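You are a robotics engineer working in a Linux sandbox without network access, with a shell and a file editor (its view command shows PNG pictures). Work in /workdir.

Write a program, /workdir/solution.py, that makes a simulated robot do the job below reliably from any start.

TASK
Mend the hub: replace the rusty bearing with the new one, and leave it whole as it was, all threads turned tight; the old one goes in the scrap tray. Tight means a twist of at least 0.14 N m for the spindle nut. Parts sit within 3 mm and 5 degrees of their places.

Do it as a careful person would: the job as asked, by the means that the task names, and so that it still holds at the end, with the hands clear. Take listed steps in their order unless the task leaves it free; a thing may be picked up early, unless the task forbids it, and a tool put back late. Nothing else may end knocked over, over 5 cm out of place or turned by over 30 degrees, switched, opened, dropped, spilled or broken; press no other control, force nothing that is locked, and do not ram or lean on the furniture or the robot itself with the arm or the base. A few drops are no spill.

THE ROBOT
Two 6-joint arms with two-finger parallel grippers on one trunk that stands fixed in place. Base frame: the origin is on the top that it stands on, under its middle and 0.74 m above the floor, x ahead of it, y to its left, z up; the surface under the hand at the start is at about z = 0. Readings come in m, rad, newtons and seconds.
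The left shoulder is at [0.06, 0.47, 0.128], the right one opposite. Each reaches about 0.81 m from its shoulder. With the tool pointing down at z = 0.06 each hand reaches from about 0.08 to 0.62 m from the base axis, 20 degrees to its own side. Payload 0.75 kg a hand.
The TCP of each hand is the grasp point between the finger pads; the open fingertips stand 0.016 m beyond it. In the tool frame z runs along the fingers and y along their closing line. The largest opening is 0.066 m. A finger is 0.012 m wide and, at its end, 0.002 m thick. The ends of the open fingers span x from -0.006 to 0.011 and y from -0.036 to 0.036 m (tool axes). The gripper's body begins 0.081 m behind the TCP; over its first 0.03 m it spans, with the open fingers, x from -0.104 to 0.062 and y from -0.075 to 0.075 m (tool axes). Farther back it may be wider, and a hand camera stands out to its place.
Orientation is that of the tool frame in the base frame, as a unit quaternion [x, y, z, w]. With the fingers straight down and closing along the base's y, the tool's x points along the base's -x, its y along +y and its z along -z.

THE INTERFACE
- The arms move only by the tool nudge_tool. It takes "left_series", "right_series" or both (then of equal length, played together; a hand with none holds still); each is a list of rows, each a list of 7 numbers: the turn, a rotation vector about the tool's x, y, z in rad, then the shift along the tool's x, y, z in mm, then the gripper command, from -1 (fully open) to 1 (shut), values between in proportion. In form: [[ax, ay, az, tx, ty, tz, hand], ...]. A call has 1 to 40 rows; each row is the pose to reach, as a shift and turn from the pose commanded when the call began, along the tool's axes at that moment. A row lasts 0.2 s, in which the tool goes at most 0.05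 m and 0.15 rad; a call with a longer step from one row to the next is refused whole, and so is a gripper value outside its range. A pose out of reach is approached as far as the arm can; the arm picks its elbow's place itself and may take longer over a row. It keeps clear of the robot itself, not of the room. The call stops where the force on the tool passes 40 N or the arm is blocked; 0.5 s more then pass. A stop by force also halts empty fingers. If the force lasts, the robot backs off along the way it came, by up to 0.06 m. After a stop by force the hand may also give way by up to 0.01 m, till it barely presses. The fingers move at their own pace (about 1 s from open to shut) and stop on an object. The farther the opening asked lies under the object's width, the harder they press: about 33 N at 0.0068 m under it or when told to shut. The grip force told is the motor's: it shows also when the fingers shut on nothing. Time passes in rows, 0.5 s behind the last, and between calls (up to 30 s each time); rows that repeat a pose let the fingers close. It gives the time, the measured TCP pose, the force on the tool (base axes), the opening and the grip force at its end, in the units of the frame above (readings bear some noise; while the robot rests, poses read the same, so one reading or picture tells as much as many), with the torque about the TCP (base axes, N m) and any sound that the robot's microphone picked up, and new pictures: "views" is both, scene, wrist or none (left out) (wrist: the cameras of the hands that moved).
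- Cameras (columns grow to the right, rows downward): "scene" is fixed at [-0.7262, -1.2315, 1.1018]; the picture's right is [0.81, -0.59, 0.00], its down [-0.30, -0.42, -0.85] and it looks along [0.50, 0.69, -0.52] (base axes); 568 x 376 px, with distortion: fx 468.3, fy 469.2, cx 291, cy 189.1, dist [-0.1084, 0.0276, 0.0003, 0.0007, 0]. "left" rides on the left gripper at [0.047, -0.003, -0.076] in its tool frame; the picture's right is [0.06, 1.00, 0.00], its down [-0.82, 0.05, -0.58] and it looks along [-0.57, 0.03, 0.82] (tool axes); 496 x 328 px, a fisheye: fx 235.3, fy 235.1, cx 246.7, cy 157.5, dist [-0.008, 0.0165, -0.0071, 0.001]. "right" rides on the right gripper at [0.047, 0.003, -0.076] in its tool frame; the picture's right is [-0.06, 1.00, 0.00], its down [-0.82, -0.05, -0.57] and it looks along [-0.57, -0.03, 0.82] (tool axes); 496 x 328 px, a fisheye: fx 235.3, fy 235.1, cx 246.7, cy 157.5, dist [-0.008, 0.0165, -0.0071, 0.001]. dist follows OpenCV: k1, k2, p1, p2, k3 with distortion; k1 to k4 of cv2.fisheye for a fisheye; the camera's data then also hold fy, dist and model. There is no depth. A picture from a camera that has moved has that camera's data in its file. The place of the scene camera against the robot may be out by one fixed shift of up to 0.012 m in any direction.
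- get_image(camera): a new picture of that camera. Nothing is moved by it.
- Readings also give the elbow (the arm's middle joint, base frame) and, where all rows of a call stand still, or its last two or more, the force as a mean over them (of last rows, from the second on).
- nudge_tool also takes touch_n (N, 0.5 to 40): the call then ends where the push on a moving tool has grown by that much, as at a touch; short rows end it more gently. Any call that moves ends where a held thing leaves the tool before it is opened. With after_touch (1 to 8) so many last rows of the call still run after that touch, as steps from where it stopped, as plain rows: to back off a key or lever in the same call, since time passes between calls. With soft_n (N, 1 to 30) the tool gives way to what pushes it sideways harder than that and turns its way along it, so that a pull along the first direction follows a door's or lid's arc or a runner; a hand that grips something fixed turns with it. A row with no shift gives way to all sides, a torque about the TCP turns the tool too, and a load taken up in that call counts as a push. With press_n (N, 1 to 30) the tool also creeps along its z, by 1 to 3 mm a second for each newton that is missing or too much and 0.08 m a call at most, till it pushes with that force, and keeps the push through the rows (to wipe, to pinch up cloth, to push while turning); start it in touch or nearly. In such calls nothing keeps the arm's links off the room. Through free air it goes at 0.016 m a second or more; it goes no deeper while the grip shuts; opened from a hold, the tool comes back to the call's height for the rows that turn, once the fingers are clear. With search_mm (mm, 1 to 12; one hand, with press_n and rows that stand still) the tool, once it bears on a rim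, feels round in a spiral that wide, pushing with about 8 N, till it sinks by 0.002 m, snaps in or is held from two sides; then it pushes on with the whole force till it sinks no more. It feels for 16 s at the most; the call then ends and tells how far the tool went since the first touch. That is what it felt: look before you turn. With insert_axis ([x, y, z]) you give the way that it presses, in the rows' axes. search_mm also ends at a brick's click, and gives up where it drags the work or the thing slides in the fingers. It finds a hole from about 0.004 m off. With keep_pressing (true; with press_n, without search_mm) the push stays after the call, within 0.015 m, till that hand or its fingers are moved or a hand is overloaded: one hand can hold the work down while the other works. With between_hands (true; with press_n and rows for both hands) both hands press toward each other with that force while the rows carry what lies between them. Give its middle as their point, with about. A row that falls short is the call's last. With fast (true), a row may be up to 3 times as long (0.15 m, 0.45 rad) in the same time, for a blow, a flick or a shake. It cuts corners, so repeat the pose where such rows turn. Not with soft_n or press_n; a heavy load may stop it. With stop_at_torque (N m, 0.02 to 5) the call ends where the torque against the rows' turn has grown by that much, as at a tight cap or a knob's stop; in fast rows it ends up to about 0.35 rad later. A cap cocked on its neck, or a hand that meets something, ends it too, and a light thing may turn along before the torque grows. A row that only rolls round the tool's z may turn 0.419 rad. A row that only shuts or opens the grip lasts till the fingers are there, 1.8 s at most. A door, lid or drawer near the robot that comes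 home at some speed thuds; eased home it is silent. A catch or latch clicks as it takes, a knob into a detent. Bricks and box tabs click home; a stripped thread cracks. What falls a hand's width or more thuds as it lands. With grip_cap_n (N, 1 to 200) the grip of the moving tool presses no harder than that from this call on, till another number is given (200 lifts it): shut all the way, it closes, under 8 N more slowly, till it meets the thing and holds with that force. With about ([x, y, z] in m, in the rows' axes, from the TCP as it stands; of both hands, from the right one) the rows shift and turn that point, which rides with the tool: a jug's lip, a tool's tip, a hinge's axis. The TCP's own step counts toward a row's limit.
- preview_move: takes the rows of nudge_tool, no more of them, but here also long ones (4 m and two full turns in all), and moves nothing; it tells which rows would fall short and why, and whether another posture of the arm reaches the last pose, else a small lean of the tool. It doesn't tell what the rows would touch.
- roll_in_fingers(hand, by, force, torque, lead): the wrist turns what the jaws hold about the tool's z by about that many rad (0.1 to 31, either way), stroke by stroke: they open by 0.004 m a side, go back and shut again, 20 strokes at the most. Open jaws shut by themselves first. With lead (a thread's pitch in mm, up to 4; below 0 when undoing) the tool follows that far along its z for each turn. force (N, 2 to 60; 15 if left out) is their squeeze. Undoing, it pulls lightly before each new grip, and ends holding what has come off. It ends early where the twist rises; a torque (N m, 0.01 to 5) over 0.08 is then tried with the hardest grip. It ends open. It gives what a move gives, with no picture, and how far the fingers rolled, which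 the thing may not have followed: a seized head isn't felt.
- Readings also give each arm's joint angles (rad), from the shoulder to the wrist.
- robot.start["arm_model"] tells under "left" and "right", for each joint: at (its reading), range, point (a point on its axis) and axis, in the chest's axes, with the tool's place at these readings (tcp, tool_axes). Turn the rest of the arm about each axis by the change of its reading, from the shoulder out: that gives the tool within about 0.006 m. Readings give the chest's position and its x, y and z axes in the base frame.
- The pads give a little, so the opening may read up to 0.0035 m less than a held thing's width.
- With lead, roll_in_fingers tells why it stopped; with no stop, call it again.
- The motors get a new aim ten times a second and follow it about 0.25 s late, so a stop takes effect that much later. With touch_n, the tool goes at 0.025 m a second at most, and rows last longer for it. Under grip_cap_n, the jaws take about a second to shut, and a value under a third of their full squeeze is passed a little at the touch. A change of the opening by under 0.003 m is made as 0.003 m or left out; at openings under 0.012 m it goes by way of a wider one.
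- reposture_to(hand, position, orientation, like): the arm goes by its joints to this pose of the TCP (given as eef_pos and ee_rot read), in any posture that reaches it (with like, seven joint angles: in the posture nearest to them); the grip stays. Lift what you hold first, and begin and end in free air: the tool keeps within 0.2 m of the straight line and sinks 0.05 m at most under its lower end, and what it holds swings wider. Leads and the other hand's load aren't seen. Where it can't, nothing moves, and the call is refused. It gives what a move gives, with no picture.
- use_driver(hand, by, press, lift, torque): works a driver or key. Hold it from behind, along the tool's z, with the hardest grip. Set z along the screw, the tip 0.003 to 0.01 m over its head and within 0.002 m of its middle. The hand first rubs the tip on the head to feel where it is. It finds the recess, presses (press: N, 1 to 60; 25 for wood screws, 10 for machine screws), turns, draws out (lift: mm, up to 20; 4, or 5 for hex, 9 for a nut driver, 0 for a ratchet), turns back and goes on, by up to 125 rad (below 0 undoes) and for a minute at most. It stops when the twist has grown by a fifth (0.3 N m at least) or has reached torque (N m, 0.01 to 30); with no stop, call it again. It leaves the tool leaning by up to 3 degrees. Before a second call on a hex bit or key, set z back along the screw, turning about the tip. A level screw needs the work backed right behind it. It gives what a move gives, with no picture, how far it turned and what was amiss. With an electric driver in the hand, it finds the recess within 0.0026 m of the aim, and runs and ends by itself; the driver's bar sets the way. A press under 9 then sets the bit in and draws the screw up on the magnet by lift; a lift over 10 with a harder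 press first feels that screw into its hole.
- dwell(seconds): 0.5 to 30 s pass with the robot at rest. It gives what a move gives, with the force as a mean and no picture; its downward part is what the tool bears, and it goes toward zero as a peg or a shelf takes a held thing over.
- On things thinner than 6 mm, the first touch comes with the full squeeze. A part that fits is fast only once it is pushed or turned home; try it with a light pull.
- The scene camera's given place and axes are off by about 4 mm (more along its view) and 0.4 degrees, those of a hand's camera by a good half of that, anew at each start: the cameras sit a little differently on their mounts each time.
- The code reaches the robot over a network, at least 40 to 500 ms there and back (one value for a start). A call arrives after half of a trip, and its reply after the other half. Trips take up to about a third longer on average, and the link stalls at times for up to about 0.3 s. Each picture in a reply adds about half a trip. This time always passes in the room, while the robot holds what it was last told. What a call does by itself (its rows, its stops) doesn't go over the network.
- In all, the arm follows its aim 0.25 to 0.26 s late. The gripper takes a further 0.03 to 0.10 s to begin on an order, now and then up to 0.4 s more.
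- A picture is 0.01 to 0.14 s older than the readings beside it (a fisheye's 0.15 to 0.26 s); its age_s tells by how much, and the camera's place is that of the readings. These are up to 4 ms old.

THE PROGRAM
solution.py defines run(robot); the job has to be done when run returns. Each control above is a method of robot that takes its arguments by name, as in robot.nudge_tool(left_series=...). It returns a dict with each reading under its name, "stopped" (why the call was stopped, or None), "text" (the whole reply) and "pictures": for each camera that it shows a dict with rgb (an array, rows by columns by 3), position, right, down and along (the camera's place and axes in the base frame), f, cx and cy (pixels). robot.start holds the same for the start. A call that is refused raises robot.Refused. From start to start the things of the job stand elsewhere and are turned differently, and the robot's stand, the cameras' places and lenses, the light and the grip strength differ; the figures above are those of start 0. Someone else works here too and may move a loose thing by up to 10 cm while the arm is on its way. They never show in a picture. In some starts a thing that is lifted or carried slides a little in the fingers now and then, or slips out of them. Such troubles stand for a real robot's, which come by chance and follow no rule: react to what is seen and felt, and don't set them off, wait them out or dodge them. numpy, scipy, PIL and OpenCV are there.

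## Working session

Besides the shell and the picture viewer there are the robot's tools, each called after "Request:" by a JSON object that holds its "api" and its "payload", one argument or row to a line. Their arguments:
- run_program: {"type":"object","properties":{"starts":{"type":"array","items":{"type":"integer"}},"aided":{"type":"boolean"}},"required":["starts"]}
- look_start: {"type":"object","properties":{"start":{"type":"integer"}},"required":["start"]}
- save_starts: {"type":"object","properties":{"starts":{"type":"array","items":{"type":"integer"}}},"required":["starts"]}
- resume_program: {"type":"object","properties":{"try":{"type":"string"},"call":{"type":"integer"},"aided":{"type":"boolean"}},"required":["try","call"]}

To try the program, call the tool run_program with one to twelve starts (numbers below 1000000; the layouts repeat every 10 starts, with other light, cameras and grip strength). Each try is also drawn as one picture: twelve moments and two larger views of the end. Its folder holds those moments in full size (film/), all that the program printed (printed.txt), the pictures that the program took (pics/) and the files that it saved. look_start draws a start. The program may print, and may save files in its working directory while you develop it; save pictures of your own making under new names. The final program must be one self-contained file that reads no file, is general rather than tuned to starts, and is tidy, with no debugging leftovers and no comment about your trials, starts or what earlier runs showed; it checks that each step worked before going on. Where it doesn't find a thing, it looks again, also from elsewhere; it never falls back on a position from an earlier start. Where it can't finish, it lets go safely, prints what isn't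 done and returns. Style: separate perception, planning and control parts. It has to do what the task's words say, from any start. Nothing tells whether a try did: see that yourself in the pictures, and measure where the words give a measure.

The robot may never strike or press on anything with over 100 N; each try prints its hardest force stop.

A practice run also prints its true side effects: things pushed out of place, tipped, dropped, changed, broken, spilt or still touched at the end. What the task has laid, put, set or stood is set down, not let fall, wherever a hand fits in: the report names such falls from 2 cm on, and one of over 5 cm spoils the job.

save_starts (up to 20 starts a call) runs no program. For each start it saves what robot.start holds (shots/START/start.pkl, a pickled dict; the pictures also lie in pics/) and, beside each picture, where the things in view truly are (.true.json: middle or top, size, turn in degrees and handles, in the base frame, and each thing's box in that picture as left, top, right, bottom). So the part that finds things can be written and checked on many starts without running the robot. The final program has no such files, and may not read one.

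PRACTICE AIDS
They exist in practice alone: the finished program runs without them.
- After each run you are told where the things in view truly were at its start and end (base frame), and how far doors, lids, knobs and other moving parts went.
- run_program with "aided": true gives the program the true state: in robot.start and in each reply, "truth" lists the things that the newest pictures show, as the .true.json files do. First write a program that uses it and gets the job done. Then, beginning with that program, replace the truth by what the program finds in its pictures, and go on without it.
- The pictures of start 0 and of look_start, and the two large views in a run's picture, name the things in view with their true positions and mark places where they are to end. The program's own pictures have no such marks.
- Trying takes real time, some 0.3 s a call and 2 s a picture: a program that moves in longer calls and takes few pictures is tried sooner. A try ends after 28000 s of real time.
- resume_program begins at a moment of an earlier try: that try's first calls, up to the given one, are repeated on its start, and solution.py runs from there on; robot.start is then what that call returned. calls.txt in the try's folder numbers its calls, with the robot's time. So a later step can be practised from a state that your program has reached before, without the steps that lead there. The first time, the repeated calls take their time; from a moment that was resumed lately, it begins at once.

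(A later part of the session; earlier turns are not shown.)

```bash
cd /workdir && cat src/30_arm.py src/40_hand.py
```

```text
# ----------------------------------------------------------------- control

JOINTS = [0, 1, 3, 4, 5, 6]


class Trouble(Exception):
    """A step did not work."""


def leans(hand):
    return bool(hand.axes[2, 2] > -0.96)


class Chain:
    """The kinematics of one arm."""

    def __init__(self, model, chest):
        self.zero = np.array(model["at"])[JOINTS]
        self.points = chest.apply(np.array(model["point"])[JOINTS])
        axes = np.array(model["axis"])[JOINTS] @ chest.axes.T
        self.axes = axes / np.linalg.norm(axes, axis=1, keepdims=True)
        self.tool = chest.carry(Pose(np.array(model["tcp"]),
                                     Rotation.from_matrix(np.transpose(model["tool_axes"])).as_matrix()))
        self.shoulder = self.points[1]

    def forward(self, angles):
        """The tool's pose and its Jacobian."""
        link, points, axes = Pose(np.zeros(3)), [], []
        for point, axis, angle in zip(self.points, self.axes, angles - self.zero):
            points.append(link.apply(point))
            axes.append(link.axes @ axis)
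            spin = turn(axis * angle)
            link = link.carry(Pose(point - spin @ point, spin))
        tool = link.carry(self.tool)
        return tool, np.vstack([np.cross(axes, tool.place - points).T, np.transpose(axes)])

    def inverse(self, pose, angles):
        for _ in range(40):
            tool, jacobian = self.forward(angles)
            error = np.r_[pose.place - tool.place, turn_vector(pose.axes @ tool.axes.T)]
            if norm(error) < 1e-6:
                break
            step = np.linalg.solve(jacobian.T @ jacobian + 1e-6 * np.eye(6), jacobian.T @ error)
            angles = angles + step * min(1.0, 0.3 / np.abs(step).max())
        return angles

    def facing(self, place):
        """The heading from the shoulder to a place: there the wrist is at mid roll."""
        return bearing_of(place - self.shoulder)

    def unwound(self, pose):
        facing = self.facing(pose.along(-WRIST_BEHIND))
        return facing + wrap(hand_yaw(pose.axes) - facing)

    def rows_needed(self, start, end, step):
        spin = self.unwound(end) - self.unwound(start)
        lean = norm(turn_vector(end.axes @ (turn(spin * UP) @ start.axes).T))
        return int(np.ceil(max(norm(end.place - start.place) / step, np.hypot(spin, lean) / 0.11, 1)))

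    def between(self, start, end, count):
        """Poses on the straight way from start to end, the wrist rolling within its range."""
        spin = self.unwound(end) - self.unwound(start)
        lean = turn_vector(turn(-spin * UP) @ end.axes @ start.axes.T)
        return [Pose(start.place + t * (end.place - start.place), turn(t * spin * UP) @ turn(t * lean) @ start.axes)
                for t in np.arange(1, count + 1) / count]


class Arm:
    """One arm. Its joints stick within a band round their command, which it leads them by."""

    def __init__(self, robot, side):
        self.robot, self.side = robot, side
        self.outward = 1 if side == "left" else -1
        start = robot.start
        self.chain = Chain(start["arm_model"][side],
                           Pose(np.array(start["chest position"]), np.transpose(start["chest axes"])))
        self.errors = {}
        self.edge = np.full(6, 0.5)
        self.jaw = -1.0
        self.heard = ""
        self.read(start)
        self.anchor()
        picture = start["pictures"][side]
        self.mount = calibrate_mount(picture, self.reading.local(camera_of(picture)), self.opening)

    def read(self, reply):
        self.stopped = reply.get("stopped")
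        self.heard += " ".join(line for line in reply.get("text", "").splitlines() if line.startswith("heard"))
        self.reading = Pose(np.array(reply[self.side + "_eef_pos"], float),
                            Rotation.from_quat(reply[self.side + "_ee_rot"]).as_matrix())
        angles = np.array(reply[self.side + "_joint angles"], float)[JOINTS]
        self.angles = self.chain.inverse(self.reading, angles)
        self.opening = reply[self.side + "_gripper_width"]
        self.force = np.array(reply[self.side + "_contact_force"], float)
        self.torque = np.array(reply[self.side + "_torque"], float)

    def _error(self, pose):
        """What puts a reading right, as learnt with the hand upright or leaning like this."""
        tilt, shift = self.errors.get(leans(pose), self.errors.get(not leans(pose), np.zeros((2, 3))))
        return turn(turn(self.chain.facing(pose.place) * UP) @ tilt), shift

    @property
    def pose(self):
        """Where the hand truly is, as far as that is known."""
        tilt, shift = self._error(self.reading)
        return Pose(self.reading.place + shift, tilt @ self.reading.axes)

    def levelled(self, upright):
        """Where an upright thing stands that the camera saw leaning."""
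        fix = turn_between(upright.axes[:, 2], UP)
        return Pose(self.pose.place + fix @ (upright.place - self.pose.place), fix @ upright.axes, upright.score)

    def calibrate(self, upright, place):
        """Learn the hand's errors from how its camera saw an upright thing at a known place."""
        tilt, shift = self._error(self.reading)
        tilt = turn_vector(turn_between(upright.axes[:, 2], UP) @ tilt)
        shift = shift + place - self.levelled(upright).place
        self.errors[leans(self.reading)] = turn(-self.chain.facing(self.reading.place) * UP) @ tilt, shift
        self.anchor()

    def _led(self, angles):
        """The command that holds the joints at these angles, each at its edge of the band."""
        reach = apart(self.chain.forward(angles)[0].along(-WRIST_BEHIND), self.chain.shoulder)
        width = np.array([2, 8 + 66 * reach, 11, 2.5, 6, 2]) * 1e-3
        middle = np.array([0, -3 - 42 * reach, 3, 8, -4, 0]) * 1e-3
        return self.chain.forward(angles + middle + (self.edge - 0.5) * width)[0]

    def anchor(self):
        """Take the hand to stand free where it is read."""
        self.planned = self.angles
        self.command = self._led(self.angles)
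        self.aim = self.pose

    def ends_of_way(self, goal):
        """The planned pose and the goal, both as they would be read."""
        self.aim = goal
        tilt, shift = self._error(goal)
        return self.chain.forward(self.planned)[0], Pose(goal.place - shift, tilt.T @ goal.axes)

    def commands_along(self, poses):
        commands, angles = [], self.planned
        for pose in poses:
            angles = self.chain.inverse(pose, angles)
            moving = np.abs(angles - self.planned) > 0.0012
            self.edge = np.where(moving, angles > self.planned, self.edge)
            self.planned = np.where(moving, angles, self.planned)
            commands.append(self._led(self.planned))
        return commands

    def rows_for(self, commands):
        steps = [self.command.local(command) for command in commands]
        self.command = commands[-1]
        return [[*turn_vector(step.axes).tolist(), *(1000 * step.place).tolist(), self.jaw] for step in steps]

    def call(self, rows, **options):
        return send({self: rows}, **options)

    def lead(self, goal, step=0.03):
        """Carry the command on to a goal, whether or not the hand has followed so far."""
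        return lead_together({self: goal}, step)

    def move(self, goal, step=0.03):
        self.anchor()
        if not self.lead(goal, step):
            raise Trouble(f"the {self.side} arm was stopped on its way: {self.stopped}")

    def settle(self, goal, within=0.0008, step=0.03):
        """Move till the hand is read at the goal. Stuck joints slip in jumps, so each new try has a run-up."""
        self.move(goal, step)
        for _ in range(4):
            off = goal.local(self.pose)
            if norm(off.place * [1, 1, 0.5]) < within and norm(turn_vector(off.axes)) < 12 * within:
                break
            self.anchor()
            commands, nearer = [], self.chain.between(self.pose, goal, 4)[2 if norm(off.place) < 0.003 else 3]
            for pose in (nearer.shifted(0.012 * UP), nearer):
                ends = self.ends_of_way(pose)
                commands += self.commands_along(self.chain.between(*ends, max(self.chain.rows_needed(*ends, step), 3)))
                commands.append(commands[-1])
            if not play({self: commands[:-1]}):
                raise Trouble(f"the {self.side} arm was stopped: {self.stopped}")
        if norm(self.pose.place - goal.place) > 0.006 + 2 * within:
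            raise Trouble(f"the {self.side} hand does not get to its place")

    def ease(self):
        """Take the strain off a hand that bears on something."""
        ease_together([self])

    def set_jaws(self, opening):
        self.jaw = float(np.clip(1 - 2 * opening / FULL_OPENING, -1, 1))

    def jaws(self, opening):
        self.set_jaws(opening)
        self.call([[0.0] * 6 + [self.jaw]] * 2)

    def lower(self, z, step=0.004):
        """Go straight down to a height; True if the hand comes to bear on something before."""
        return lower_together([self], self.aim.place[2] - z, step)

    def feel_down(self):
        """Press lightly and circle, till the hand sinks past the rim that has caught it."""
        down = self.reading.axes.T @ -UP
        self.call([[0.0] * 6 + [self.jaw]] * 3, press_n=8, search_mm=3, insert_axis=down.tolist())
        self.anchor()

    def roll(self, angle, pace=0.4, **options):
        """Turn the wrist alone, anticlockwise from above; False if it was stopped."""
        steps = int(np.ceil(abs(angle) / pace))
        for first in range(0, steps, 36):
            count = min(steps - first, 36)
            rows = [[0.0, 0.0, -angle * min(k, count) / steps, 0.0, 0.0, 0.0, self.jaw] for k in range(1, count + 3)]
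            if not self.call(rows, **options):
                return False
        self.edge[5] = angle > 0
        self.anchor()
        return True

    def look(self):
        picture = self.robot.get_image(camera=self.side)["pictures"][self.side]
        view = View(picture, self.pose.carry(self.mount))
        for outline in finger_outlines(self.opening):
            view.hide(self.pose.apply(outline))
        return view


def send(rows, **options):
    """One call with rows for one arm or both; False if it was stopped or refused."""
    arms = list(rows)
    robot = arms[0].robot
    try:
        reply = robot.nudge_tool(**{arm.side + "_series": rows[arm] for arm in arms}, **options)
    except robot.Refused as refusal:
        reply = {**robot.dwell(seconds=0.5), "stopped": str(refusal)}
    for arm in arms:
        arm.read(reply)
        if arm.stopped:
            arm.edge = np.full(6, 0.5)
            arm.anchor()
    return not reply["stopped"]


def play(commands):
    """Send equally long lists of commands to the arms; False if they were stopped."""
    if any(norm(poses[0].place - arm.command.place) > 0.04 for arm, poses in commands.items()):
        commands = {arm: arm.chain.between(arm.command, poses[0], 2) + poses[1:] for arm, poses in commands.items()}
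    for first in range(0, len(next(iter(commands.values()))), 38):
        rows = {arm: arm.rows_for(poses[first:first + 38]) for arm, poses in commands.items()}
        if not send({arm: series + series[-1:] * 2 for arm, series in rows.items()}):
            return False
    return True


def lead_through(stages, step):
    """Carry the commands of the arms on through one set of goals after the other."""
    commands = {arm: [] for arm in stages[0]}
    for goals in stages:
        ways = {arm: arm.ends_of_way(goal) for arm, goal in goals.items()}
        count = max(arm.chain.rows_needed(*ends, step) for arm, ends in ways.items())
        for arm, ends in ways.items():
            commands[arm] += arm.commands_along(arm.chain.between(*ends, count))
    return play(commands)


def lead_together(goals, step):
    return lead_through([goals], step)


def ease_together(arms):
    commands = {}
    for arm in arms:
        arm.edge, arm.planned, arm.aim = np.full(6, 0.5), arm.angles, arm.pose
        commands[arm] = arm.chain.between(arm.command, arm._led(arm.angles), 4)
    play(commands)


def lower_together(arms, depth, step):
    """Go down by a depth in steps; True as soon as the hands lag and the force has grown."""
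    least_lag = least_force = np.inf
    for _ in range(int(np.ceil(depth / step))):
        if not lead_together({arm: arm.aim.shifted(-step * UP) for arm in arms}, 0.003):
            return True
        lag = np.mean([arm.pose.place[2] - arm.aim.place[2] for arm in arms])
        force = np.mean([arm.force[2] for arm in arms])
        if force - least_force > 3.5 and lag - least_lag > 0.003 or force > max(least_force + 5.5, 11.5):
            return True
        least_lag, least_force = min(least_lag + 0.0004, lag), min(least_force + 0.5, force)
    return False


class Hand(Arm):
    """An arm at work on the bench, and the small part in its fingers."""

    def __init__(self, robot, side, bench):
        super().__init__(robot, side)
        self.bench = bench
        self.partner = self.load = None
        self.failed = []

    def over_spindle(self, tips):
        return grasp_over(self.bench.axis, tips, self.chain.facing(self.bench.axis))

    def travel(self, goal, within=0.0008):
        """Up, across above all that stands on the spindle, and down to a goal."""
        start = self.pose
        if apart(goal.place, start.place) > 0.04 or norm(turn_vector(goal.axes @ start.axes.T)) > 0.3:
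            if self.partner.pose.place[2] < 0.28:
                stand_by(self.partner)
            hang = max(FINGER_REACH, start.place[2] - self.load_height() if self.load else 0.0)
            start, end = (Pose(at_height(pose.place, max(pose.place[2], self.bench.top() + hang + 0.018)), pose.axes)
                          for pose in (start, goal))
            for pose in (start, self.bench.planner().detour(self, start, end), end):
                self.move(pose)
                self.check_hold()
        self.settle(goal, within)
        self.check_hold()

    def look_for(self, part):
        view = self.look()
        if part in (WASHER, OUTER, SPACER) and apart(self.pose.place, self.bench.axis) < 0.06:
            hide_stack(view, self.bench.axis, self.bench.lookalikes(part))
        return view

    def holds(self):
        return self.load is not None and self.opening > max(self.load.part.width - 0.006, SPINDLE_WIDTH + 0.002)

    def check_hold(self):
        if self.load and not self.holds():
            raise Trouble(f"the {self.load.part.name} slipped from the fingers")

    def load_height(self):
        return self.load.part.span(self.pose.carry(self.load.pose))[0]

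    def grip(self, part, pose):
        self.jaws(0.0)
        if not -0.003 < self.opening - part.width < max(0.005, 2 * part.radius - part.width + 0.002):
            self.bench.miss(part)
            raise Trouble(f"the fingers do not find the {part.name}")
        held = self.pose.local(steadied(pose))
        self.load, self.heard = Load(part, held.shifted(part.middle(held) * [0, -1, 0])), ""

    def gauge(self):
        """Look how the part lies in the fingers, in which it may have slid or tipped."""
        self.check_hold()
        seen = fit_held(self.look(), self.load.part, self.pose.carry(self.load.pose), self.pose)
        if seen.score > SEEN:
            self.load.pose = self.pose.local(seen)

    def reach_seat(self, part):
        """Bring the open fingers round a part that sits in its place on the spindle; deeper if that has failed."""
        if part is WASHER:
            self.set_jaws(2 * part.radius + 0.003)
            self.travel(self.over_spindle(HUB.seat + HUB.height + 0.006))
            self.lower(part.seat + FINGER_REACH - 0.008, 0.003)
            if self.pose.place[2] - FINGER_REACH > part.seat + part.height + 0.001:
                self.feel_down()
            self.ease()
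        else:
            self.set_jaws(FULL_OPENING)
            self.travel(self.over_spindle(part.seat + part.height + 0.006))
            self.settle(self.over_spindle(part.seat + part.grip - 0.0015 * min(len(self.failed), 2)), step=0.01)
        self.failed.append(self.aim.axes)
        return self.bench.seat(part)

    def reach_for(self, part):
        """Bring the open fingers round a loose part, looking at it twice on the way."""
        pose, opening = self.bench.places[part], min(2 * part.radius + 0.018, FULL_OPENING)
        yaw, lean = self.bench.planner(without=[part]).grasp(self, part, pose, opening, self.failed)
        self.failed.append(hand_axes(yaw, lean))
        self.set_jaws(FULL_OPENING)
        for above, radius in ((0.045, 0.025 if self.bench.on_bench(part) else 0.008), (0.01, 0.005)):
            rise = 2 * part.extent(pose.tilt) - part.grip + above
            self.travel(grasp_round(part, pose, yaw, lean).shifted(rise * UP), 0.002)
            pose = fit_part(self.look_for(part), part, steadied(pose), radius, 0.003 + 0.4 * radius)
            if pose.score < SEEN:
                self.bench.miss(part)
                raise Trouble(f"the {part.name} is not where it was")
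            yaw = squared(part, pose, yaw)
            self.set_jaws(opening)
        goal = grasp_round(part, steadied(pose), yaw, lean)
        if part is not WASHER or pose.tilt > ASKEW:
            self.settle(self.bench.clear_of_rim(goal), step=0.01)
            return pose
        self.settle(goal.shifted(0.008 * UP), step=0.01)
        if self.lower(goal.place[2] - 0.012, 0.003):
            self.ease()
            return Pose(at_height(pose.place, self.pose.place[2] - FINGER_REACH))
        self.settle(goal, step=0.01)
        return pose

    def take(self, part):
        """Grip a part where it is, and draw it up and off."""
        if part is NUT and self.bench.threaded(NUT):
            unscrew(self)
        else:
            self.grip(part, self.reach_seat(part) if self.bench.seated(part) else self.reach_for(part))
        self.draw_up()
        self.failed, self.bench.misses = [], []

    def comes_free(self):
        """Pull lightly on what the hand holds; True if it follows."""
        start = self.pose.place[2]
        for _ in range(5):
            self.lead(self.aim.shifted(0.004 * UP), 0.004)
            if self.pose.place[2] > start + 0.003:
                return True
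            if self.force[2] < -19:
                break
        self.ease()
        return False

    def draw_up(self):
        """Lift the load straight up; on the spindle, by small steps till it gives and then past the tip."""
        part, start, rise = self.load.part, self.pose, 0.02
        if apart(start.place, self.bench.axis) < 0.03:
            self.anchor()
            while self.pose.place[2] < start.place[2] + 0.012:
                moved = self.lead(self.aim.shifted(0.004 * UP), 0.004)
                self.check_hold()
                if not moved or self.aim.place[2] > start.place[2] + 0.06:
                    raise Trouble(f"the {part.name} does not come up")
            rise = max(SPINDLE_TOP + 0.01 - self.load_height(), 0.0)
        self.move(Pose(at_height(start.place, self.pose.place[2] + rise), start.axes), 0.008)
        self.gauge()
        self.bench.places.pop(part, None)

    def let_go(self, spare=0.016):
        """Open and rise. Fingers that the hub's bore keeps from opening draw in again, or they would lift it."""
        part, width = self.load.part, self.opening
        self.ease()
        self.bench.places[part] = steadied(self.pose.carry(self.load.pose))
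        self.load = None
        self.jaws(width + spare)
        if part is OUTER and self.opening < width + 0.002 and not self.bench.on_bench(part):
            self.jaws(width - 0.004)
        self.move(self.pose.shifted((max(part.height, part.width) - part.grip + 0.012) * UP), 0.01)

    def set_down(self, spot):
        part = self.load.part
        goal = self.bench.planner().roomiest(self, spot, partial(self.load.hand_over, spot), self.opening + 0.016)
        self.travel(goal.shifted(0.018 * UP), 0.002)
        borne = self.lower(goal.place[2] - 0.022)
        self.check_hold()
        if not borne or self.load_height() > spot[2] + 0.011:
            self.bench.bad_spots.append(spot)
            raise Trouble(f"the {part.name} does not come to stand")
        self.let_go()
        self.bench.places[part] = part.lying(self.bench.places[part])

    def park(self, *others):
        """Set the load down where this hand and others can take it."""
        self.set_down(self.bench.parking([self, *others], self.load.part))

    def bring_over(self, height, yaw=None):
        """Hold the load over the spindle with its foot at a height."""
        foot = self.bench.axis + height * UP
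        yaw = self.chain.facing(foot) if yaw is None else yaw
        self.travel(self.load.hand_over(foot, yaw), 0.002)
        self.gauge()
        self.settle(self.load.hand_over(foot, yaw), 0.0006)

    def slide_down(self, height, beyond=0.012):
        """Lower the load along the spindle till its foot is at a height, feeling past what catches it."""
        part = self.load.part
        for _ in range(3):
            self.lower(self.aim.place[2] - (self.load_height() - height) - beyond, 0.003)
            self.check_hold()
            if self.load_height() > height + 0.003 and part is not WASHER:
                self.feel_down()
            if self.load_height() < height + 0.003:
                return
        raise Trouble(f"the {part.name} does not go down the spindle")

    def clear(self):
        """Leave the work. What the fingers still hold is parked if it comes free; True if it was."""
        self.ease()
        if self.holds() and self.comes_free():
            self.draw_up()
            self.park()
            return True
        if self.load and apart(self.pose.place, self.bench.axis) < 0.015:
            self.bench.places[self.load.part] = self.bench.seat(self.load.part)
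        self.load = None
        if self.jaw > 0 and self.opening > 0.004:
            self.jaws(self.opening + 0.006)
        if self.pose.place[2] < 0.17:
            self.move(Pose(at_height(self.pose.place, 0.17), self.pose.axes), 0.01)
        return False

    def give_up(self):
        """Lower a load till something bears it, and open."""
        if self.holds():
            self.ease()
            self.lower(0.0)
            self.let_go(0.008)


def stand_by(*hands):
    """Up and out to the side, where a hand is in nobody's way."""
    for hand in hands:
        hand.anchor()
    low = {hand: Pose(at_height(hand.pose.place, 0.2), hand.pose.axes) for hand in hands if hand.pose.place[2] < 0.19}
    if low:
        lead_together(low, 0.03)
    for hand in hands:
        if not hand.load:
            hand.set_jaws(FULL_OPENING)
    lead_together({hand: leaning(hand, [0.2, hand.outward * 0.33, 0.32]) for hand in hands}, 0.03)
```

```bash
cd /workdir && cat src/41_fit.py src/42_hub.py
```

```text
TIGHT = 0.42
THREAD_TOP = 0.119
NEARLY_OFF = THREAD_TOP - 0.0025
PITCH = 0.0015
NUT_OPENING = 0.045


def grip_nut(hand, foot, yaw):
    foot = hand.bench.axis + np.clip(foot, NUT.seat, THREAD_TOP) * UP
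    hand.settle(Pose(foot + (NUT.grip + FINGER_REACH) * UP, hand_axes(yaw)), 0.0016)
    hand.grip(NUT, Pose(foot, turn((yaw + np.pi / 2) * UP)))


def go_back(hand, angle):
    """Open on the nut and turn back for the next stroke."""
    hand.load = None
    hand.jaws(NUT_OPENING)
    hand.roll(angle)


def unscrew(hand):
    """Undo the nut by half turns, till it follows a light pull."""
    shape = with_tubes(NUT.shape, [*SPINDLE_TUBES, (0.0226, 0.026, 0.072, 0.112)], NUT.seat)
    hand.set_jaws(FULL_OPENING)
    hand.travel(hand.over_spindle(0.145), 0.002)
    nut = fit(hand.look(), shape, hand.bench.places[NUT], 0.004, 0.008)
    if nut.score < SEEN:
        raise Trouble("the nut is not to be seen")
    foot = NUT.seat if nut.place[2] < NUT.seat + 0.003 else nut.place[2]
    yaw = squared(NUT, steadied(nut), hand.chain.facing(nut.place) - np.pi / 2)
    hand.set_jaws(NUT_OPENING)
    hand.move(Pose(hand.pose.place, hand_axes(yaw)))
    for stroke in range(24):
        grip_nut(hand, foot, yaw)
        if not stroke and foot > NEARLY_OFF and hand.comes_free():
            return
        if not hand.roll(np.pi, stop_at_torque=0.4 if foot > NEARLY_OFF else 1.0):
            raise Trouble("the nut does not turn")
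        foot += PITCH / 2
        if foot > NEARLY_OFF and hand.comes_free():
            return
        go_back(hand, -np.pi)
    raise Trouble("the nut does not come off")


def tighten(hand):
    """Turn on in small steps; True once the twist is well above what counts as tight."""
    start = hand.pose.place
    for step in range(30):
        hand.roll(-0.015)
        if apart(hand.pose.place, start) > 0.003 or step > 8 and hand.torque[2] < 0.17:
            return False
        if hand.torque[2] > TIGHT:
            return True
    return False


def screw_on(hand):
    """Run the nut down by half turns till the twist rises, then tighten it from a fresh grip."""
    first = hand.chain.facing(hand.bench.axis) + np.pi / 2
    hand.bring_over(SPINDLE_TOP + 0.006, first)
    hand.slide_down(THREAD_TOP)
    for stroke in range(1, 22):
        running = hand.roll(-np.pi, 0.4 if stroke < 9 else 0.05, stop_at_torque=0.17) and hand.torque[2] < 0.2
        yaw = hand.chain.unwound(hand.pose)
        back = first - yaw - wrap(first - yaw, np.pi / 3)
        go_back(hand, back)
        grip_nut(hand, THREAD_TOP - stroke * PITCH / 2, yaw + back)
        if not running and tighten(hand):
            hand.let_go()
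            return
        if stroke < 4:
            hand.lead(hand.aim.shifted(-0.002 * UP), 0.002)
    raise Trouble("the nut does not get tight")


def press_on(hand):
    """Set the cap on the hub and press till it snaps in."""
    hand.bring_over(SPINDLE_TOP + 0.006)
    hand.slide_down(CAP.seat + 0.004, 0.014)
    for _ in range(18):
        if "snap" in hand.heard or not hand.lead(hand.aim.shifted(-0.002 * UP), 0.002):
            break
    if "snap" not in hand.heard:
        raise Trouble("the cap does not snap in")
    hand.let_go()


def spin_hub(hand, angle):
    """Turn the hub on its bearings, by its barrel."""
    hand.settle(hand.over_spindle(HUB.seat + HUB.height - 0.009), 0.001, 0.01)
    hand.jaws(0.0)
    hand.roll(angle, 0.03)
    hand.ease()
    hand.jaws(FULL_OPENING)


def hook_on(hand):
    """Hang the washer's low side over the spindle's tip and draw it across: flat, it would tip in the fingers."""
    axis, yaw = hand.bench.axis, hand.chain.facing(hand.bench.axis)

    def over(out, height):
        return hand.load.hand_over(axis + out * heading(yaw) + (SPINDLE_TOP + height) * UP, yaw, -0.2)

    hand.travel(over(-0.0025, 0.008), 0.002)
    hand.gauge()
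    hand.settle(over(-0.0025, 0.004), 0.0006)
    for out, height in ((-0.002, -0.004), (0.002, -0.008), (0.0, -0.012)):
        hand.lead(over(out, height), 0.002)


def slide_on(hand):
    """Put a ring over the spindle and lower it to its seat."""
    part = hand.load.part
    if part is WASHER:
        hook_on(hand)
    else:
        hand.bring_over(SPINDLE_TOP + 0.007)
    if part is FRESH:
        hand.settle(hand.load.hand_over(hand.bench.axis + 0.068 * UP, hand_yaw(hand.aim.axes)), 0.0006, 0.008)
    if part is OUTER:
        hand.slide_down(HUB.seat + HUB.height + 0.0025 - part.grip, 0.0)
    else:
        hand.slide_down(part.seat)
    hand.let_go(0.005 if part in (WASHER, OUTER) else 0.016)


class HubCarrier:
    """Both hands on opposite studs of the hub, which is too heavy for one."""

    def __init__(self, hands, bench):
        self.hands, self.bench = hands, bench
        self.seen = self.homes = self.grips = None
        self.closed = []

    def places(self):
        return np.array([hand.pose.place for hand in self.hands])

    def foot(self):
        return (self.places() - self.grips).mean(axis=0)

    def holding(self):
        return [hand for hand in self.closed if abs(hand.opening - HUB.width) < 0.004]

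    def check_hold(self):
        if self.holding() != self.hands:
            raise Trouble("a stud of the hub is not in the fingers")

    def sight(self, hand, guess, angle, close):
        """Bring a hand high or close over its stud, and look at the hub."""
        above, opening, radius, spin = (0.03, STUD_OPENING, 0.005, 0.12) if close else (0.075, FULL_OPENING, 0.02, 0.8)
        hand.set_jaws(opening)
        hand.settle(stud_grasp(hand, guess, angle).shifted(above * UP), 0.002)
        hub = fit_hub(hand.look(), guess, radius, 0.003 + 0.4 * radius, spin=spin)
        if hub.score < SEEN:
            raise Trouble("the hub is not where it was")
        return hand.levelled(hub) if hub.tilt < 0.04 else hub

    def approach(self):
        """Bring the hands over opposite studs; gives the poses in which to grip them."""
        left, right = self.hands
        stand_by(left, right)
        hub = self.sight(left, self.bench.places[HUB], self.bench.hub_plan.angle, False)
        angle = stud_near(hub, self.bench.hub_plan.angle)
        rough = {left: hub, right: self.sight(right, steadied(hub), angle, False)}
        self.seen = {hand: self.sight(hand, rough[hand], angle, True) for hand in self.hands}
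        return [stud_grasp(hand, self.seen[hand], angle) for hand in self.hands]

    def grip(self):
        """Take the studs at their roots. Where the hands were over the spindle is kept for putting the hub back."""
        goals = self.approach()
        for hand, goal in zip(self.hands, goals):
            hand.settle(goal.shifted(0.004 * UP), 0.001, 0.01)
            hand.jaws(HUB.width + 0.006)
            hand.lower(goal.place[2] - 0.012, 0.003)
            hand.ease()
        self.closed = self.hands
        for hand in self.hands:
            hand.jaws(0.0)
            hand.anchor()
        middles = np.array([at_height((goals[0].place + goals[1].place) / 2, goal.place[2]) for goal in goals])
        if self.bench.threaded(HUB):
            self.homes = middles - at_height(self.bench.axis, self.bench.places[HUB].place[2])
        self.grips = self.homes + self.places() - middles
        self.check_hold()

    def gauge(self):
        """Look how far the studs have slid in the fingers, and allow for it; True if the hub still hangs well."""
        foot, scores, deep = self.foot(), [], True
        for hand, grip in zip(self.hands, self.grips):
            hub = fit_hub(hand.look(), replace(self.seen[hand], place=foot), 0.008, 0.012, 0.15, spin=0.15)
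            pad = hub.local(Pose(hand.pose.apply(PAD))).place[2]
            scores.append(hub.score)
            if hub.score > SEEN and pad > HUB.grip + 0.002:
                grip[2] = pad - (hand.pose.axes @ PAD)[2]
                deep &= pad < STUD_TOP - 0.007
        return deep and max(scores) > 0.7 * SEEN

    def move(self, *stages, step=0.008):
        """Lead both hands through their places, without pulling the hub between them."""
        for _ in range(3):
            gaps = np.array(stages) - self.places()
            line = unit(at_height(self.places()[0] - self.places()[1], 0.0))
            gaps -= ((gaps[:, 0] - gaps[:, 1]) @ line)[:, None, None] * np.outer([0.5, -0.5], line)
            goals = [{hand: hand.aim.shifted(gap) for hand, gap in zip(self.hands, pair)} for pair in gaps]
            arrived = lead_through(goals, step)
            self.check_hold()
            if arrived:
                return
            passed = np.linalg.norm(np.array(stages) - self.places(), axis=(1, 2)).argmin()
            stages, step = stages[passed:], step / 2
        raise Trouble("the hands were stopped with the hub")

    def carry(self, *feet, step=0.008):
        self.move(*(self.grips + foot for foot in feet), step=step)

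    def way_to(self, spot):
        """The hub's foot from high over the spindle to low over a spot on the bench."""
        axis, away = self.bench.axis, at_height(spot, 0.0) - self.bench.axis
        return [axis + HUB_HIGH * UP, axis + min(0.09, norm(away)) * unit(away) + HUB_HIGH * UP,
                axis + away + HUB_LOW * UP]

    def lift(self, *rises):
        """Raise the hub where it stands, and make sure of the hold before it goes any farther."""
        start = self.places()
        for rise in rises:
            self.move(start + rise * UP)
        if not self.gauge():
            raise Trouble("the hub has slid in the fingers")

    def put_down(self, depth):
        """Lower the hub till it is borne."""
        borne = lower_together(self.hands, depth, 0.004)
        lead_together({hand: hand.aim.shifted(-0.004 * UP) for hand in self.hands}, 0.004)
        self.check_hold()
        return borne

    def release(self, hands):
        self.closed = []
        ease_together(hands)
        for hand in hands:
            hand.jaws(STUD_OPENING)
        for hand in hands:
            hand.move(hand.pose.shifted(0.06 * UP), 0.01)

    def set_down(self, way):
        """Carry the hub along a way that ends over its waiting place, and stand it there."""
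        bench, spot = self.bench, self.bench.hub_plan.spot
        self.carry(*way, spot + 0.03 * UP, step=0.012)
        self.carry(spot + 0.02 * UP)
        if not self.put_down(0.06) or self.foot()[2] > 0.012:
            bench.bad_spots.append(spot)
            bench.hub_plan = bench.hub_parking(self.hands, angles=[bench.hub_plan.angle])
            raise Trouble("the hub does not come to stand")
        bench.set_hub(at_height(self.foot(), 0.0))
        self.release(self.hands)

    def to_bench(self):
        """Lift the hub off the spindle and stand it on its waiting place."""
        self.grip()
        self.lift(0.01, 0.025, 0.055)
        self.set_down(self.way_to(self.bench.hub_plan.spot))

    def thread_outer(self):
        """Circle the hub on its way down, so that the outer bearing in it finds the spindle's tip."""
        axis, top = self.bench.axis, SPINDLE_TOP - (OUTER.seat - HUB.seat) + 0.002
        circles = [axis + 0.003 * heading(k * np.pi / 3) + (top - 0.0007 * k) * UP for k in range(17)]
        self.carry(*circles, at_height(axis, circles[-1][2]), step=0.0016)
        self.carry(at_height(axis, circles[-1][2] - 0.004))

    def to_spindle(self):
        """Carry the hub from the bench over the spindle, and let it down to its seat."""
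        bench = self.bench
        self.grip()
        self.lift(0.012, 0.025)
        self.carry(*self.way_to(bench.places[HUB].place)[::-1], step=0.012)
        for height in (SPINDLE_TOP + 0.008, 0.1):
            self.carry(bench.axis + height * UP)
        self.gauge()
        for height in (0.095, 0.085, 0.079):
            self.carry(bench.axis + height * UP)
        self.thread_outer()
        for k in range(5):
            self.put_down(self.foot()[2] - HUB.seat + 0.03)
            if self.foot()[2] < HUB.seat + 0.005:
                bench.set_hub(bench.seat(HUB).place)
                self.release(self.hands)
                return
            for _ in range(2):
                self.carry(at_height(bench.axis + 0.003 * heading(k * np.pi / 2), self.foot()[2] + 0.006))
        raise Trouble("the hub does not go down")

    def let_down(self):
        """Lower the hub with whichever hands still have it, and let go. High in the air, both first take it aside."""
        bench, holding = self.bench, self.holding()
        if not holding:
            return
        foot = np.mean([hand.pose.place - self.grips[self.hands.index(hand)] for hand in holding], axis=0)
        on_spindle = apart(foot, bench.axis) < 0.012 and foot[2] < SPINDLE_TOP
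        if len(holding) == 1:
            holding[0].partner.clear()
        elif not on_spindle and (foot[2] > 0.04 or apart(foot, bench.places[HUB].place) > 0.02):
            rest = self.way_to(bench.hub_plan.spot)[1 + (apart(foot, bench.axis) > 0.07):]
            self.set_down([at_height(foot, max(foot[2], rest[0][2])), *rest])
            return
        bench.set_hub(bench.seat(HUB).place if on_spindle else at_height(foot, 0.0))
        for hand in holding:
            hand.anchor()
        for _ in range(2):
            if self.holding():
                lower_together(holding, holding[0].pose.place[2] - 0.03, 0.004)
        self.release(holding)
```

```bash
cd /workdir && cat src/43_scout.py src/50_job.py
```

```text
class Scout:
    """Moves the hands' cameras about to learn where things are."""

    def __init__(self, hands, bench):
        self.hands, self.bench = hands, bench
        self.earlier = []

    def nearest(self, place):
        return min(self.hands, key=lambda hand: apart(hand.chain.shoulder, place))

    def hand_for(self, place):
        """The hand that does the fine work on the spindle, if it reaches a place; else the other."""
        near = self.nearest(self.bench.axis)
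        return near if apart(near.chain.shoulder, place) < 0.535 else self.nearest(place)

    def find_hub(self):
        lead_together({hand: Pose(at_height(hand.pose.place, max(hand.pose.place[2], 0.32)), hand.pose.axes)
                       for hand in self.hands}, 0.03)
        stand_by(*self.hands)
        for x, y in ((0.15, 0.06), (0.25, 0.1), (0.15, 0.22)):
            for hand in self.hands:
                hand.move(leaning(hand, [x, hand.outward * y, 0.32]))
                hub = find_capped_hub(hand.look())
                if hub.score > SEEN:
                    self.bench.places[HUB] = hand.levelled(hub)
                stand_by(hand)
                if hub.score > SEEN:
                    return
        raise Trouble("the hub is not to be seen")

    def calibrate_on_hub(self, hand, goal):
        """Learn a hand's errors at a pose over the capped hub; the first look of all fixes the spindle's axis."""
        bench = self.bench
        for count in range(4):
            hand.settle(goal, 0.002)
            guess = Pose(at_height(bench.places[HUB].place, HUB.seat))
            hub = fit_hub(hand.look(), guess, 0.025, 0.015, 0.2, capped=True)
            if hub.score < SEEN:
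                raise Trouble(f"the {hand.side} camera does not make out the hub")
            if bench.axis is None:
                bench.axis = at_height(hand.levelled(hub).place, 0.0)
            bench.places[HUB] = Pose(bench.seat(HUB).place, turn(hub.yaw * UP))
            hand.calibrate(hub, bench.seat(HUB).place)
            if count and hub.score > SURE and hub.tilt < 0.02:
                break

    def calibrate_on_fixture(self, hand):
        hand.set_jaws(FULL_OPENING)
        for radius, lean in ((0.015, 0.12), (0.004, 0.04)):
            hand.travel(hand.over_spindle(SPINDLE_TOP + 0.02))
            fixture = fit_fixture(hand.look(), Pose(self.bench.axis), radius, radius, lean)
            if fixture.score < SEEN:
                raise Trouble(f"the {hand.side} camera does not make out the spindle")
            hand.calibrate(fixture, self.bench.axis)

    def survey(self):
        """Four views of the whole bench from above."""
        axis, views = self.bench.axis, []
        stand_by(*self.hands)
        for hand in self.hands:
            hand.move(leaning(hand, [axis[0], axis[1] / 2 + hand.outward * 0.11, 0.32]))
            views.append(hand.look())
            stand_by(hand)
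            views.append(hand.look())
        return views

    def remember(self):
        """Keep how the bench looks, to tell later where a part has fallen."""
        self.earlier = [looks_of(view) for view in self.survey()]

    def map_bench(self):
        """Find the bare wood, the tray and the new bearing."""
        bench, views = self.bench, self.survey()
        tray = find_tray(views)
        if tray.score < 0.6 and bench.tray is None:
            raise Trouble("the scrap tray is not to be seen")
        bench.free, bench.tray = free_wood(views, bench.axis), tray if tray.score >= 0.6 else bench.tray
        fresh = best_of(find_upright(views, FRESH, bench.open_to(FRESH)))
        if fresh.score > SEEN:
            bench.places[FRESH] = fresh
        else:
            self.locate(FRESH)
        for part in filter(bench.on_bench, bench.places):
            bench.free |= cells_round(bench.places[part].place, part.radius + 0.015) & ~tray_cells(bench.tray)
        bench.free = without_specks(bench.free)
        self.earlier = [looks_of(view) for view in views]

    def examine(self, part, guesses, radius, depth):
        """Look closely from two sides; the best of the guesses that is not some other part."""
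        bench, top = self.bench, max(part.span(guess)[1] for guess in guesses)
        place = at_height(np.mean([part.middle(guess) for guess in guesses], axis=0), top)
        hand, views = self.hand_for(place), []
        hand.set_jaws(FULL_OPENING)
        for goal in bench.planner().viewpoints(hand, place):
            hand.travel(goal, 0.004)
            views.append(hand.look_for(part))
        if not views:
            raise Trouble("there is no room to look")
        pose = fit_twice(views, part, guesses, radius, depth)
        for other, known in bench.places.items():
            alike = other.shape is part.shape or bench.on_bench(other) and other is not HUB
            if alike and norm(part.middle(pose) - other.middle(known)) < other.radius:
                return best_of([])
        return pose

    def examine_at(self, part, place, on_edge=False):
        """A washer on its edge looks like any straight edge, so it is sought like that only where it was left so."""
        tilts = part.rests[:1] if part is WASHER and not on_edge else part.rests
        guesses = [pose for tilt in tilts for pose in part.poses(place, tilt)]
        return self.examine(part, guesses, max(0.02, 0.6 * part.radius), 0.012)

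    def see_seat(self, hand, part):
        """Look closely for a part in its place on the spindle; the slim spacer shows only from the side."""
        hand.set_jaws(FULL_OPENING)
        goal = hand.over_spindle(max(SPINDLE_TOP, part.seat + part.height) + 0.02)
        hand.travel(goal.shifted(goal.axes @ [0.035, 0.0, 0.014]) if part is SPACER else goal, 0.003)
        return fit_seated(hand.look_for(part), part, self.bench.seat(part))

    def see_studs(self):
        """Note how the hub stands turned on the spindle, where it spins at a touch."""
        bench, hand = self.bench, self.nearest(self.bench.axis)
        hand.set_jaws(FULL_OPENING)
        hand.travel(hand.over_spindle(0.165), 0.003)
        hub = fit_hub(hand.look(), bench.places[HUB], 0.004, 0.004, capped=bench.seated(CAP))
        if hub.score > SEEN:
            bench.places[HUB].axes = turn(hub.yaw * UP)

    def spindle_looks(self, part):
        heights = np.arange(part.seat, SPINDLE_TOP + 0.006, 0.01)
        tilts = [0.0] if part is HUB else np.arange(0.0, 0.9, 0.2)
        perched = [pose for z in heights for tilt in tilts for pose in part.poses(self.bench.axis + z * UP, tilt)]
        yield partial(self.examine, part, perched, 0.01, 0.005)
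        yield partial(self.see_seat, self.nearest(self.bench.axis), part)

    def bench_looks(self, part):
        if self.bench.seated(HUB):
            self.see_studs()
        views, allowed = self.survey(), self.bench.open_to(part)
        standing = [pose.place for pose in find_upright(views, part, allowed)]
        for view in views:
            for post in self.bench.small_posts():
                view.hide_post(*post)
        for place in find_changes(self.earlier, views, part, allowed)[:4] + standing[:3]:
            yield partial(self.examine_at, part, place)

    def flange_looks(self, part):
        for angle in np.arange(np.pi / 4, 2 * np.pi, np.pi / 2) if HUB in self.bench.places else []:
            yield partial(self.examine_at, part, self.bench.places[HUB].apply(0.046 * heading(angle) + FLANGE_TOP * UP))

    def locate(self, part):
        """Find a part that is not where it was thought to be: near there, on the spindle, the bench or the hub."""
        bench, best = self.bench, best_of([])
        last = bench.lost[part] = bench.places.pop(part, None) or bench.lost.get(part)
        expected = last is not None and apart(part.middle(last), bench.axis) < 0.015
        searches = [self.spindle_looks(part), self.bench_looks(part)][::1 if expected else -1]
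        if last is not None and not expected:
            under = at_height(part.middle(last), part.span(last)[0])
            searches.insert(0, [partial(self.examine_at, part, under, last.tilt > ASKEW)])
        belief = partial(bench.belief, part, last=last)
        for look in chain(*searches, self.flange_looks(part)):
            with suppress(Trouble):
                best = max(best, look(), key=lambda pose: (pose.score > SEEN, belief(pose)))
            if belief(best) > SURE:
                break
        if best.score < SEEN:
            raise Trouble(f"the {part.name} is not to be seen")
        bench.places[part] = steadied(best)
        if bench.seated(part):
            bench.places[part].place = bench.seat(part).place

    def confirm(self, hand, part):
        """Make sure that a part sits in its place on the spindle."""
        bench = self.bench
        bench.places[part] = self.see_seat(hand, part)
        if bench.places[part].score < (SURE if part is OUTER else SEEN) or not bench.seated(part):
            self.locate(part)
        if not bench.seated(part):
            raise Trouble(f"the {part.name} is not in its place")
        bench.places[part] = bench.seat(part)

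    def see_tray(self, hand):
        """Look at the tray from above, and note if it has been moved; gives the view."""
        bench = self.bench
        hand.travel(grasp_over(bench.tray.place, 0.17, hand.chain.facing(bench.tray.place)), 0.01)
        view = hand.look()
        tray = find_tray([view])
        if 0.7 < tray.score < 1.4 and apart(tray.place, bench.tray.place) > 0.025:
            bench.tray = tray
        return view


# --------------------------------------------------------------------- job

TRIES = 8


class Job:
    """Strip the hub, change the bearing, and build it up again. Each step can be taken again after a mishap."""

    def __init__(self, robot):
        self.bench = Bench()
        self.hands = [Hand(robot, side, self.bench) for side in ("left", "right")]
        self.hands[0].partner, self.hands[1].partner = self.hands[::-1]
        self.scout = Scout(self.hands, self.bench)
        self.carrier = HubCarrier(self.hands, self.bench)
        self.first_yaw = None

    @property
    def near(self):
        return self.scout.nearest(self.bench.axis)

    def steps(self):
        """What is to be done, in order: in words, as a call, and the part that it handles."""
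        def each(words, step, *parts):
            return [(words.format(part.name), partial(step, part), part) for part in parts]

        room = [("look over the bench", self.scout.map_bench, None), ("make room for the hub", self.make_room, FRESH)]
        return [("find the hub", self.take_stock, None), *room, ("sight the spindle", self.sight_hub, None),
                *each("take off the {}", self.stow, CAP, NUT, WASHER), *room,
                ("lift off the hub", self.remove_hub, HUB), ("sight the bare spindle", self.sight_fixture, None),
                *each("take off the {}", self.stow, SPACER), ("scrap the rusty bearing", self.scrap, RUSTY),
                *each("fit the {}", self.mount, FRESH, SPACER), ("put back the hub", self.refit_hub, HUB),
                *each("fit the {}", self.mount, OUTER, WASHER, NUT, CAP),
                ("turn the hub as it stood", self.turn_back, None)]

    def attempt(self, step, part):
        for count in range(TRIES):
            try:
                if count:
                    self.recover(part)
                return step()
            except Trouble as trouble:
                print(f"Mishap: {trouble}.")
        raise Trouble("no more tries")

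    def recover(self, part):
        """Free the hands, and find out what has become of the part."""
        if not self.free_hands() and part:
            self.scout.locate(part)
        if part is HUB and not self.bench.on_bench(OUTER):
            self.check_outer()

    def check_outer(self):
        """If the outer bearing has come out of the hub, put it on the bench."""
        bench, hub = self.bench, self.bench.places[HUB]
        bench.set_hub(hub.place)
        with suppress(Trouble):
            self.scout.locate(OUTER)
            inside = OUTER.middle(hub.local(bench.places[OUTER]))
            if inside[2] > HUB.height or norm(inside[:2]) > OUTER.radius:
                self.attempt(partial(self.stow, OUTER), OUTER)
        bench.set_hub(hub.place)

    def free_hands(self):
        """Put down what is held; True if it was parked."""
        self.carrier.let_down()
        return any([hand.clear() for hand in self.hands])

    def stop(self):
        """Put down whatever is held, if need be just where it is, and take the hands away."""
        for action in (self.free_hands, self.carrier.let_down, *(hand.give_up for hand in self.hands)):
            with suppress(Trouble):
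                action()
        stand_by(*self.hands)

    def take_stock(self):
        self.scout.find_hub()
        for hand in self.hands:
            above = at_height(self.bench.places[HUB].place, 0.2) + [0, hand.outward * 0.04, 0]
            self.scout.calibrate_on_hub(hand, leaning(hand, above))
            stand_by(hand)
        for part in (RUSTY, SPACER, OUTER, WASHER, NUT, CAP):
            self.bench.places[part] = self.bench.seat(part)

    def make_room(self):
        """Choose the hub's waiting place; move the new bearing if a much better one is under it."""
        bench = self.bench
        bench.hub_plan, cleared = bench.hub_parking(self.hands), bench.hub_parking(self.hands, without=[FRESH])
        if cleared.cost < bench.hub_plan.cost - 0.25:
            bench.hub_plan = cleared
            hand = self.scout.nearest(bench.places[FRESH].place)
            hand.take(FRESH)
            hand.park()

    def sight_hub(self):
        self.near.travel(self.near.over_spindle(0.165), 0.003)
        self.scout.calibrate_on_hub(self.near, self.near.over_spindle(0.165))
        if self.first_yaw is None:
            self.first_yaw = self.bench.places[HUB].yaw

    def turn_back(self):
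        for _ in range(4):
            self.sight_hub()
            angle = wrap(self.first_yaw - self.bench.places[HUB].yaw, HUB.shape.period)
            if abs(angle) < 0.035:
                return
            spin_hub(self.near, angle)
        raise Trouble("the hub does not turn")

    def sight_fixture(self):
        for hand in (self.near.partner, self.near):
            self.scout.calibrate_on_fixture(hand)

    def stow(self, part):
        """Get a part to stand upright on the bench."""
        for _ in range(5):
            if self.bench.on_bench(part) and self.bench.places[part].tilt < ASKEW:
                return
            hand = self.scout.hand_for(self.bench.places[part].place)
            hand.take(part)
            hand.park()
        raise Trouble(f"the {part.name} does not come to stand upright")

    def fetch(self, part):
        """Get a part upright into the hand that is to fit it, if need be by way of the bench."""
        for _ in range(4):
            place, steady = self.bench.places[part].place, self.bench.on_bench(part) or self.bench.seated(part)
            hand = self.scout.nearest(place) if part is FRESH else self.scout.hand_for(place)
            hand.take(part)
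            fitter = hand if part is FRESH else self.near
            if steady and hand is fitter and abs(hand.load.lean) < ASKEW:
                return hand
            hand.park(*{fitter} - {hand})
        raise Trouble(f"the {part.name} does not come to stand upright")

    def scrap(self):
        bench = self.bench
        hand = self.scout.nearest(bench.tray.place)
        if not bench.in_tray(RUSTY):
            if not bench.threaded(RUSTY) and self.scout.nearest(bench.places[RUSTY].place) is not hand:
                hand.partner.take(RUSTY)
                hand.partner.park(hand)
            hand.take(RUSTY)
            self.scout.see_tray(hand)
            hand.set_down(bench.tray.place + TRAY_FLOOR * UP)
        hand.set_jaws(FULL_OPENING)
        bench.places[RUSTY] = fit_part(self.scout.see_tray(hand), RUSTY, bench.places[RUSTY], 0.015, 0.012)
        if bench.places[RUSTY].score < SEEN or not bench.in_tray(RUSTY):
            raise Trouble("the rusty bearing is not in the tray")

    def mount(self, part):
        """Fit a small part, unless it has come with the hub, and check it."""
        hand = self.near
        if part is not OUTER or not self.bench.seated(part):
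            hand = self.fetch(part)
            {NUT: screw_on, CAP: press_on}.get(part, slide_on)(hand)
        self.scout.confirm(hand, part)

    def remove_hub(self):
        if not self.bench.on_bench(HUB):
            self.carrier.to_bench()
        self.scout.remember()

    def refit_hub(self):
        if not self.bench.seated(HUB):
            self.carrier.to_spindle()
        self.scout.remember()


def run(robot):
    job = Job(robot)
    steps = job.steps()
    for index, (_, step, part) in enumerate(steps):
        try:
            job.attempt(step, part)
        except Trouble:
            print("Not done:", "; ".join(words for words, _, _ in steps[index:]))
            break
    job.stop()
```

```bash
cd /workdir && cat dev/build.py && python3 dev/build.py resume 080_start61 18
```

```text
"""build.py [final | dev [LAST] | resume RUN STEP [LAST]]"""
import sys,glob,base64,zlib,re
src=''.join(open(f).read() for f in sorted(glob.glob('/workdir/src/*.py'))); a=sys.argv[1:]
if a[0]!='final':
    resume=None; last=int(a[1]) if a[0]=='dev' and len(a)>1 else int(a[3]) if len(a)>3 else 99
    if a[0]=='resume':
        resume=base64.b64encode(zlib.compress(open(f'/workdir/runs/{a[1]}/state_{int(a[2]):02d}.pkl','rb').read())).decode()
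        print([l for l in open(f'/workdir/runs/{a[1]}/trace.txt') if l.startswith(f'=== step {a[2]} ')])
    src+=open('/workdir/dev/trace.py').read()+open('/workdir/dev/sab.py').read()+f'\nRESUME={resume!r}\nLAST={last}\n'
    import os,pickle
    sab=eval(os.environ.get('SAB','{}')); keys={}
    for s,v in sab.items():
        if s=='*': keys[s]=v; continue
        S=pickle.load(open(f'/workdir/shots/{s}/start.pkl','rb')); keys['%.3f'%S['left_eef_pos'][1]+'%.3f'%S['right_eef_pos'][2]]=v
    src+=f'SAB={keys!r}\n'
open('/workdir/solution.py','w').write(src); compile(src,'s','exec'); print('built',len(src.split('\n')),'lines')
import dis,builtins,types
g={'__name__':'x'}; plain=''.join(open(f).read() for f in sorted(glob.glob('/workdir/src/*.py'))); code=compile(plain,'s','exec'); exec(code,g)
def walk(c):
    yield c
    for k in c.co_consts:
        if isinstance(k,types.CodeType): yield from walk(k)
used={i.argval for c in walk(code) for i in dis.get_instructions(c) if i.opname in('LOAD_GLOBAL','LOAD_NAME')}
attrs={i.argval for c in walk(code) for i in dis.get_instructions(c) if i.opname in('LOAD_ATTR','LOAD_METHOD')}
glob_={i.argval for c in walk(code) for i in dis.get_instructions(c) if i.opname=='LOAD_GLOBAL'}
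print('undefined',[n for n in glob_ if n not in g and not hasattr(builtins,n)],'unused',[n for n in g if n not in used and not n.startswith('__') and n!='run'],
  [f'{k}.{n}' for k,c in g.items() if isinstance(c,type) and c.__module__=='x' for n in vars(c) if not n.startswith('__') and n not in attrs],
  'long',[i+1 for i,l in enumerate(plain.split('\n')) if len(l)>120])
['=== step 18 after call 583 fit the nut\n']
built 2390 lines
undefined [] unused [] [] long []
```

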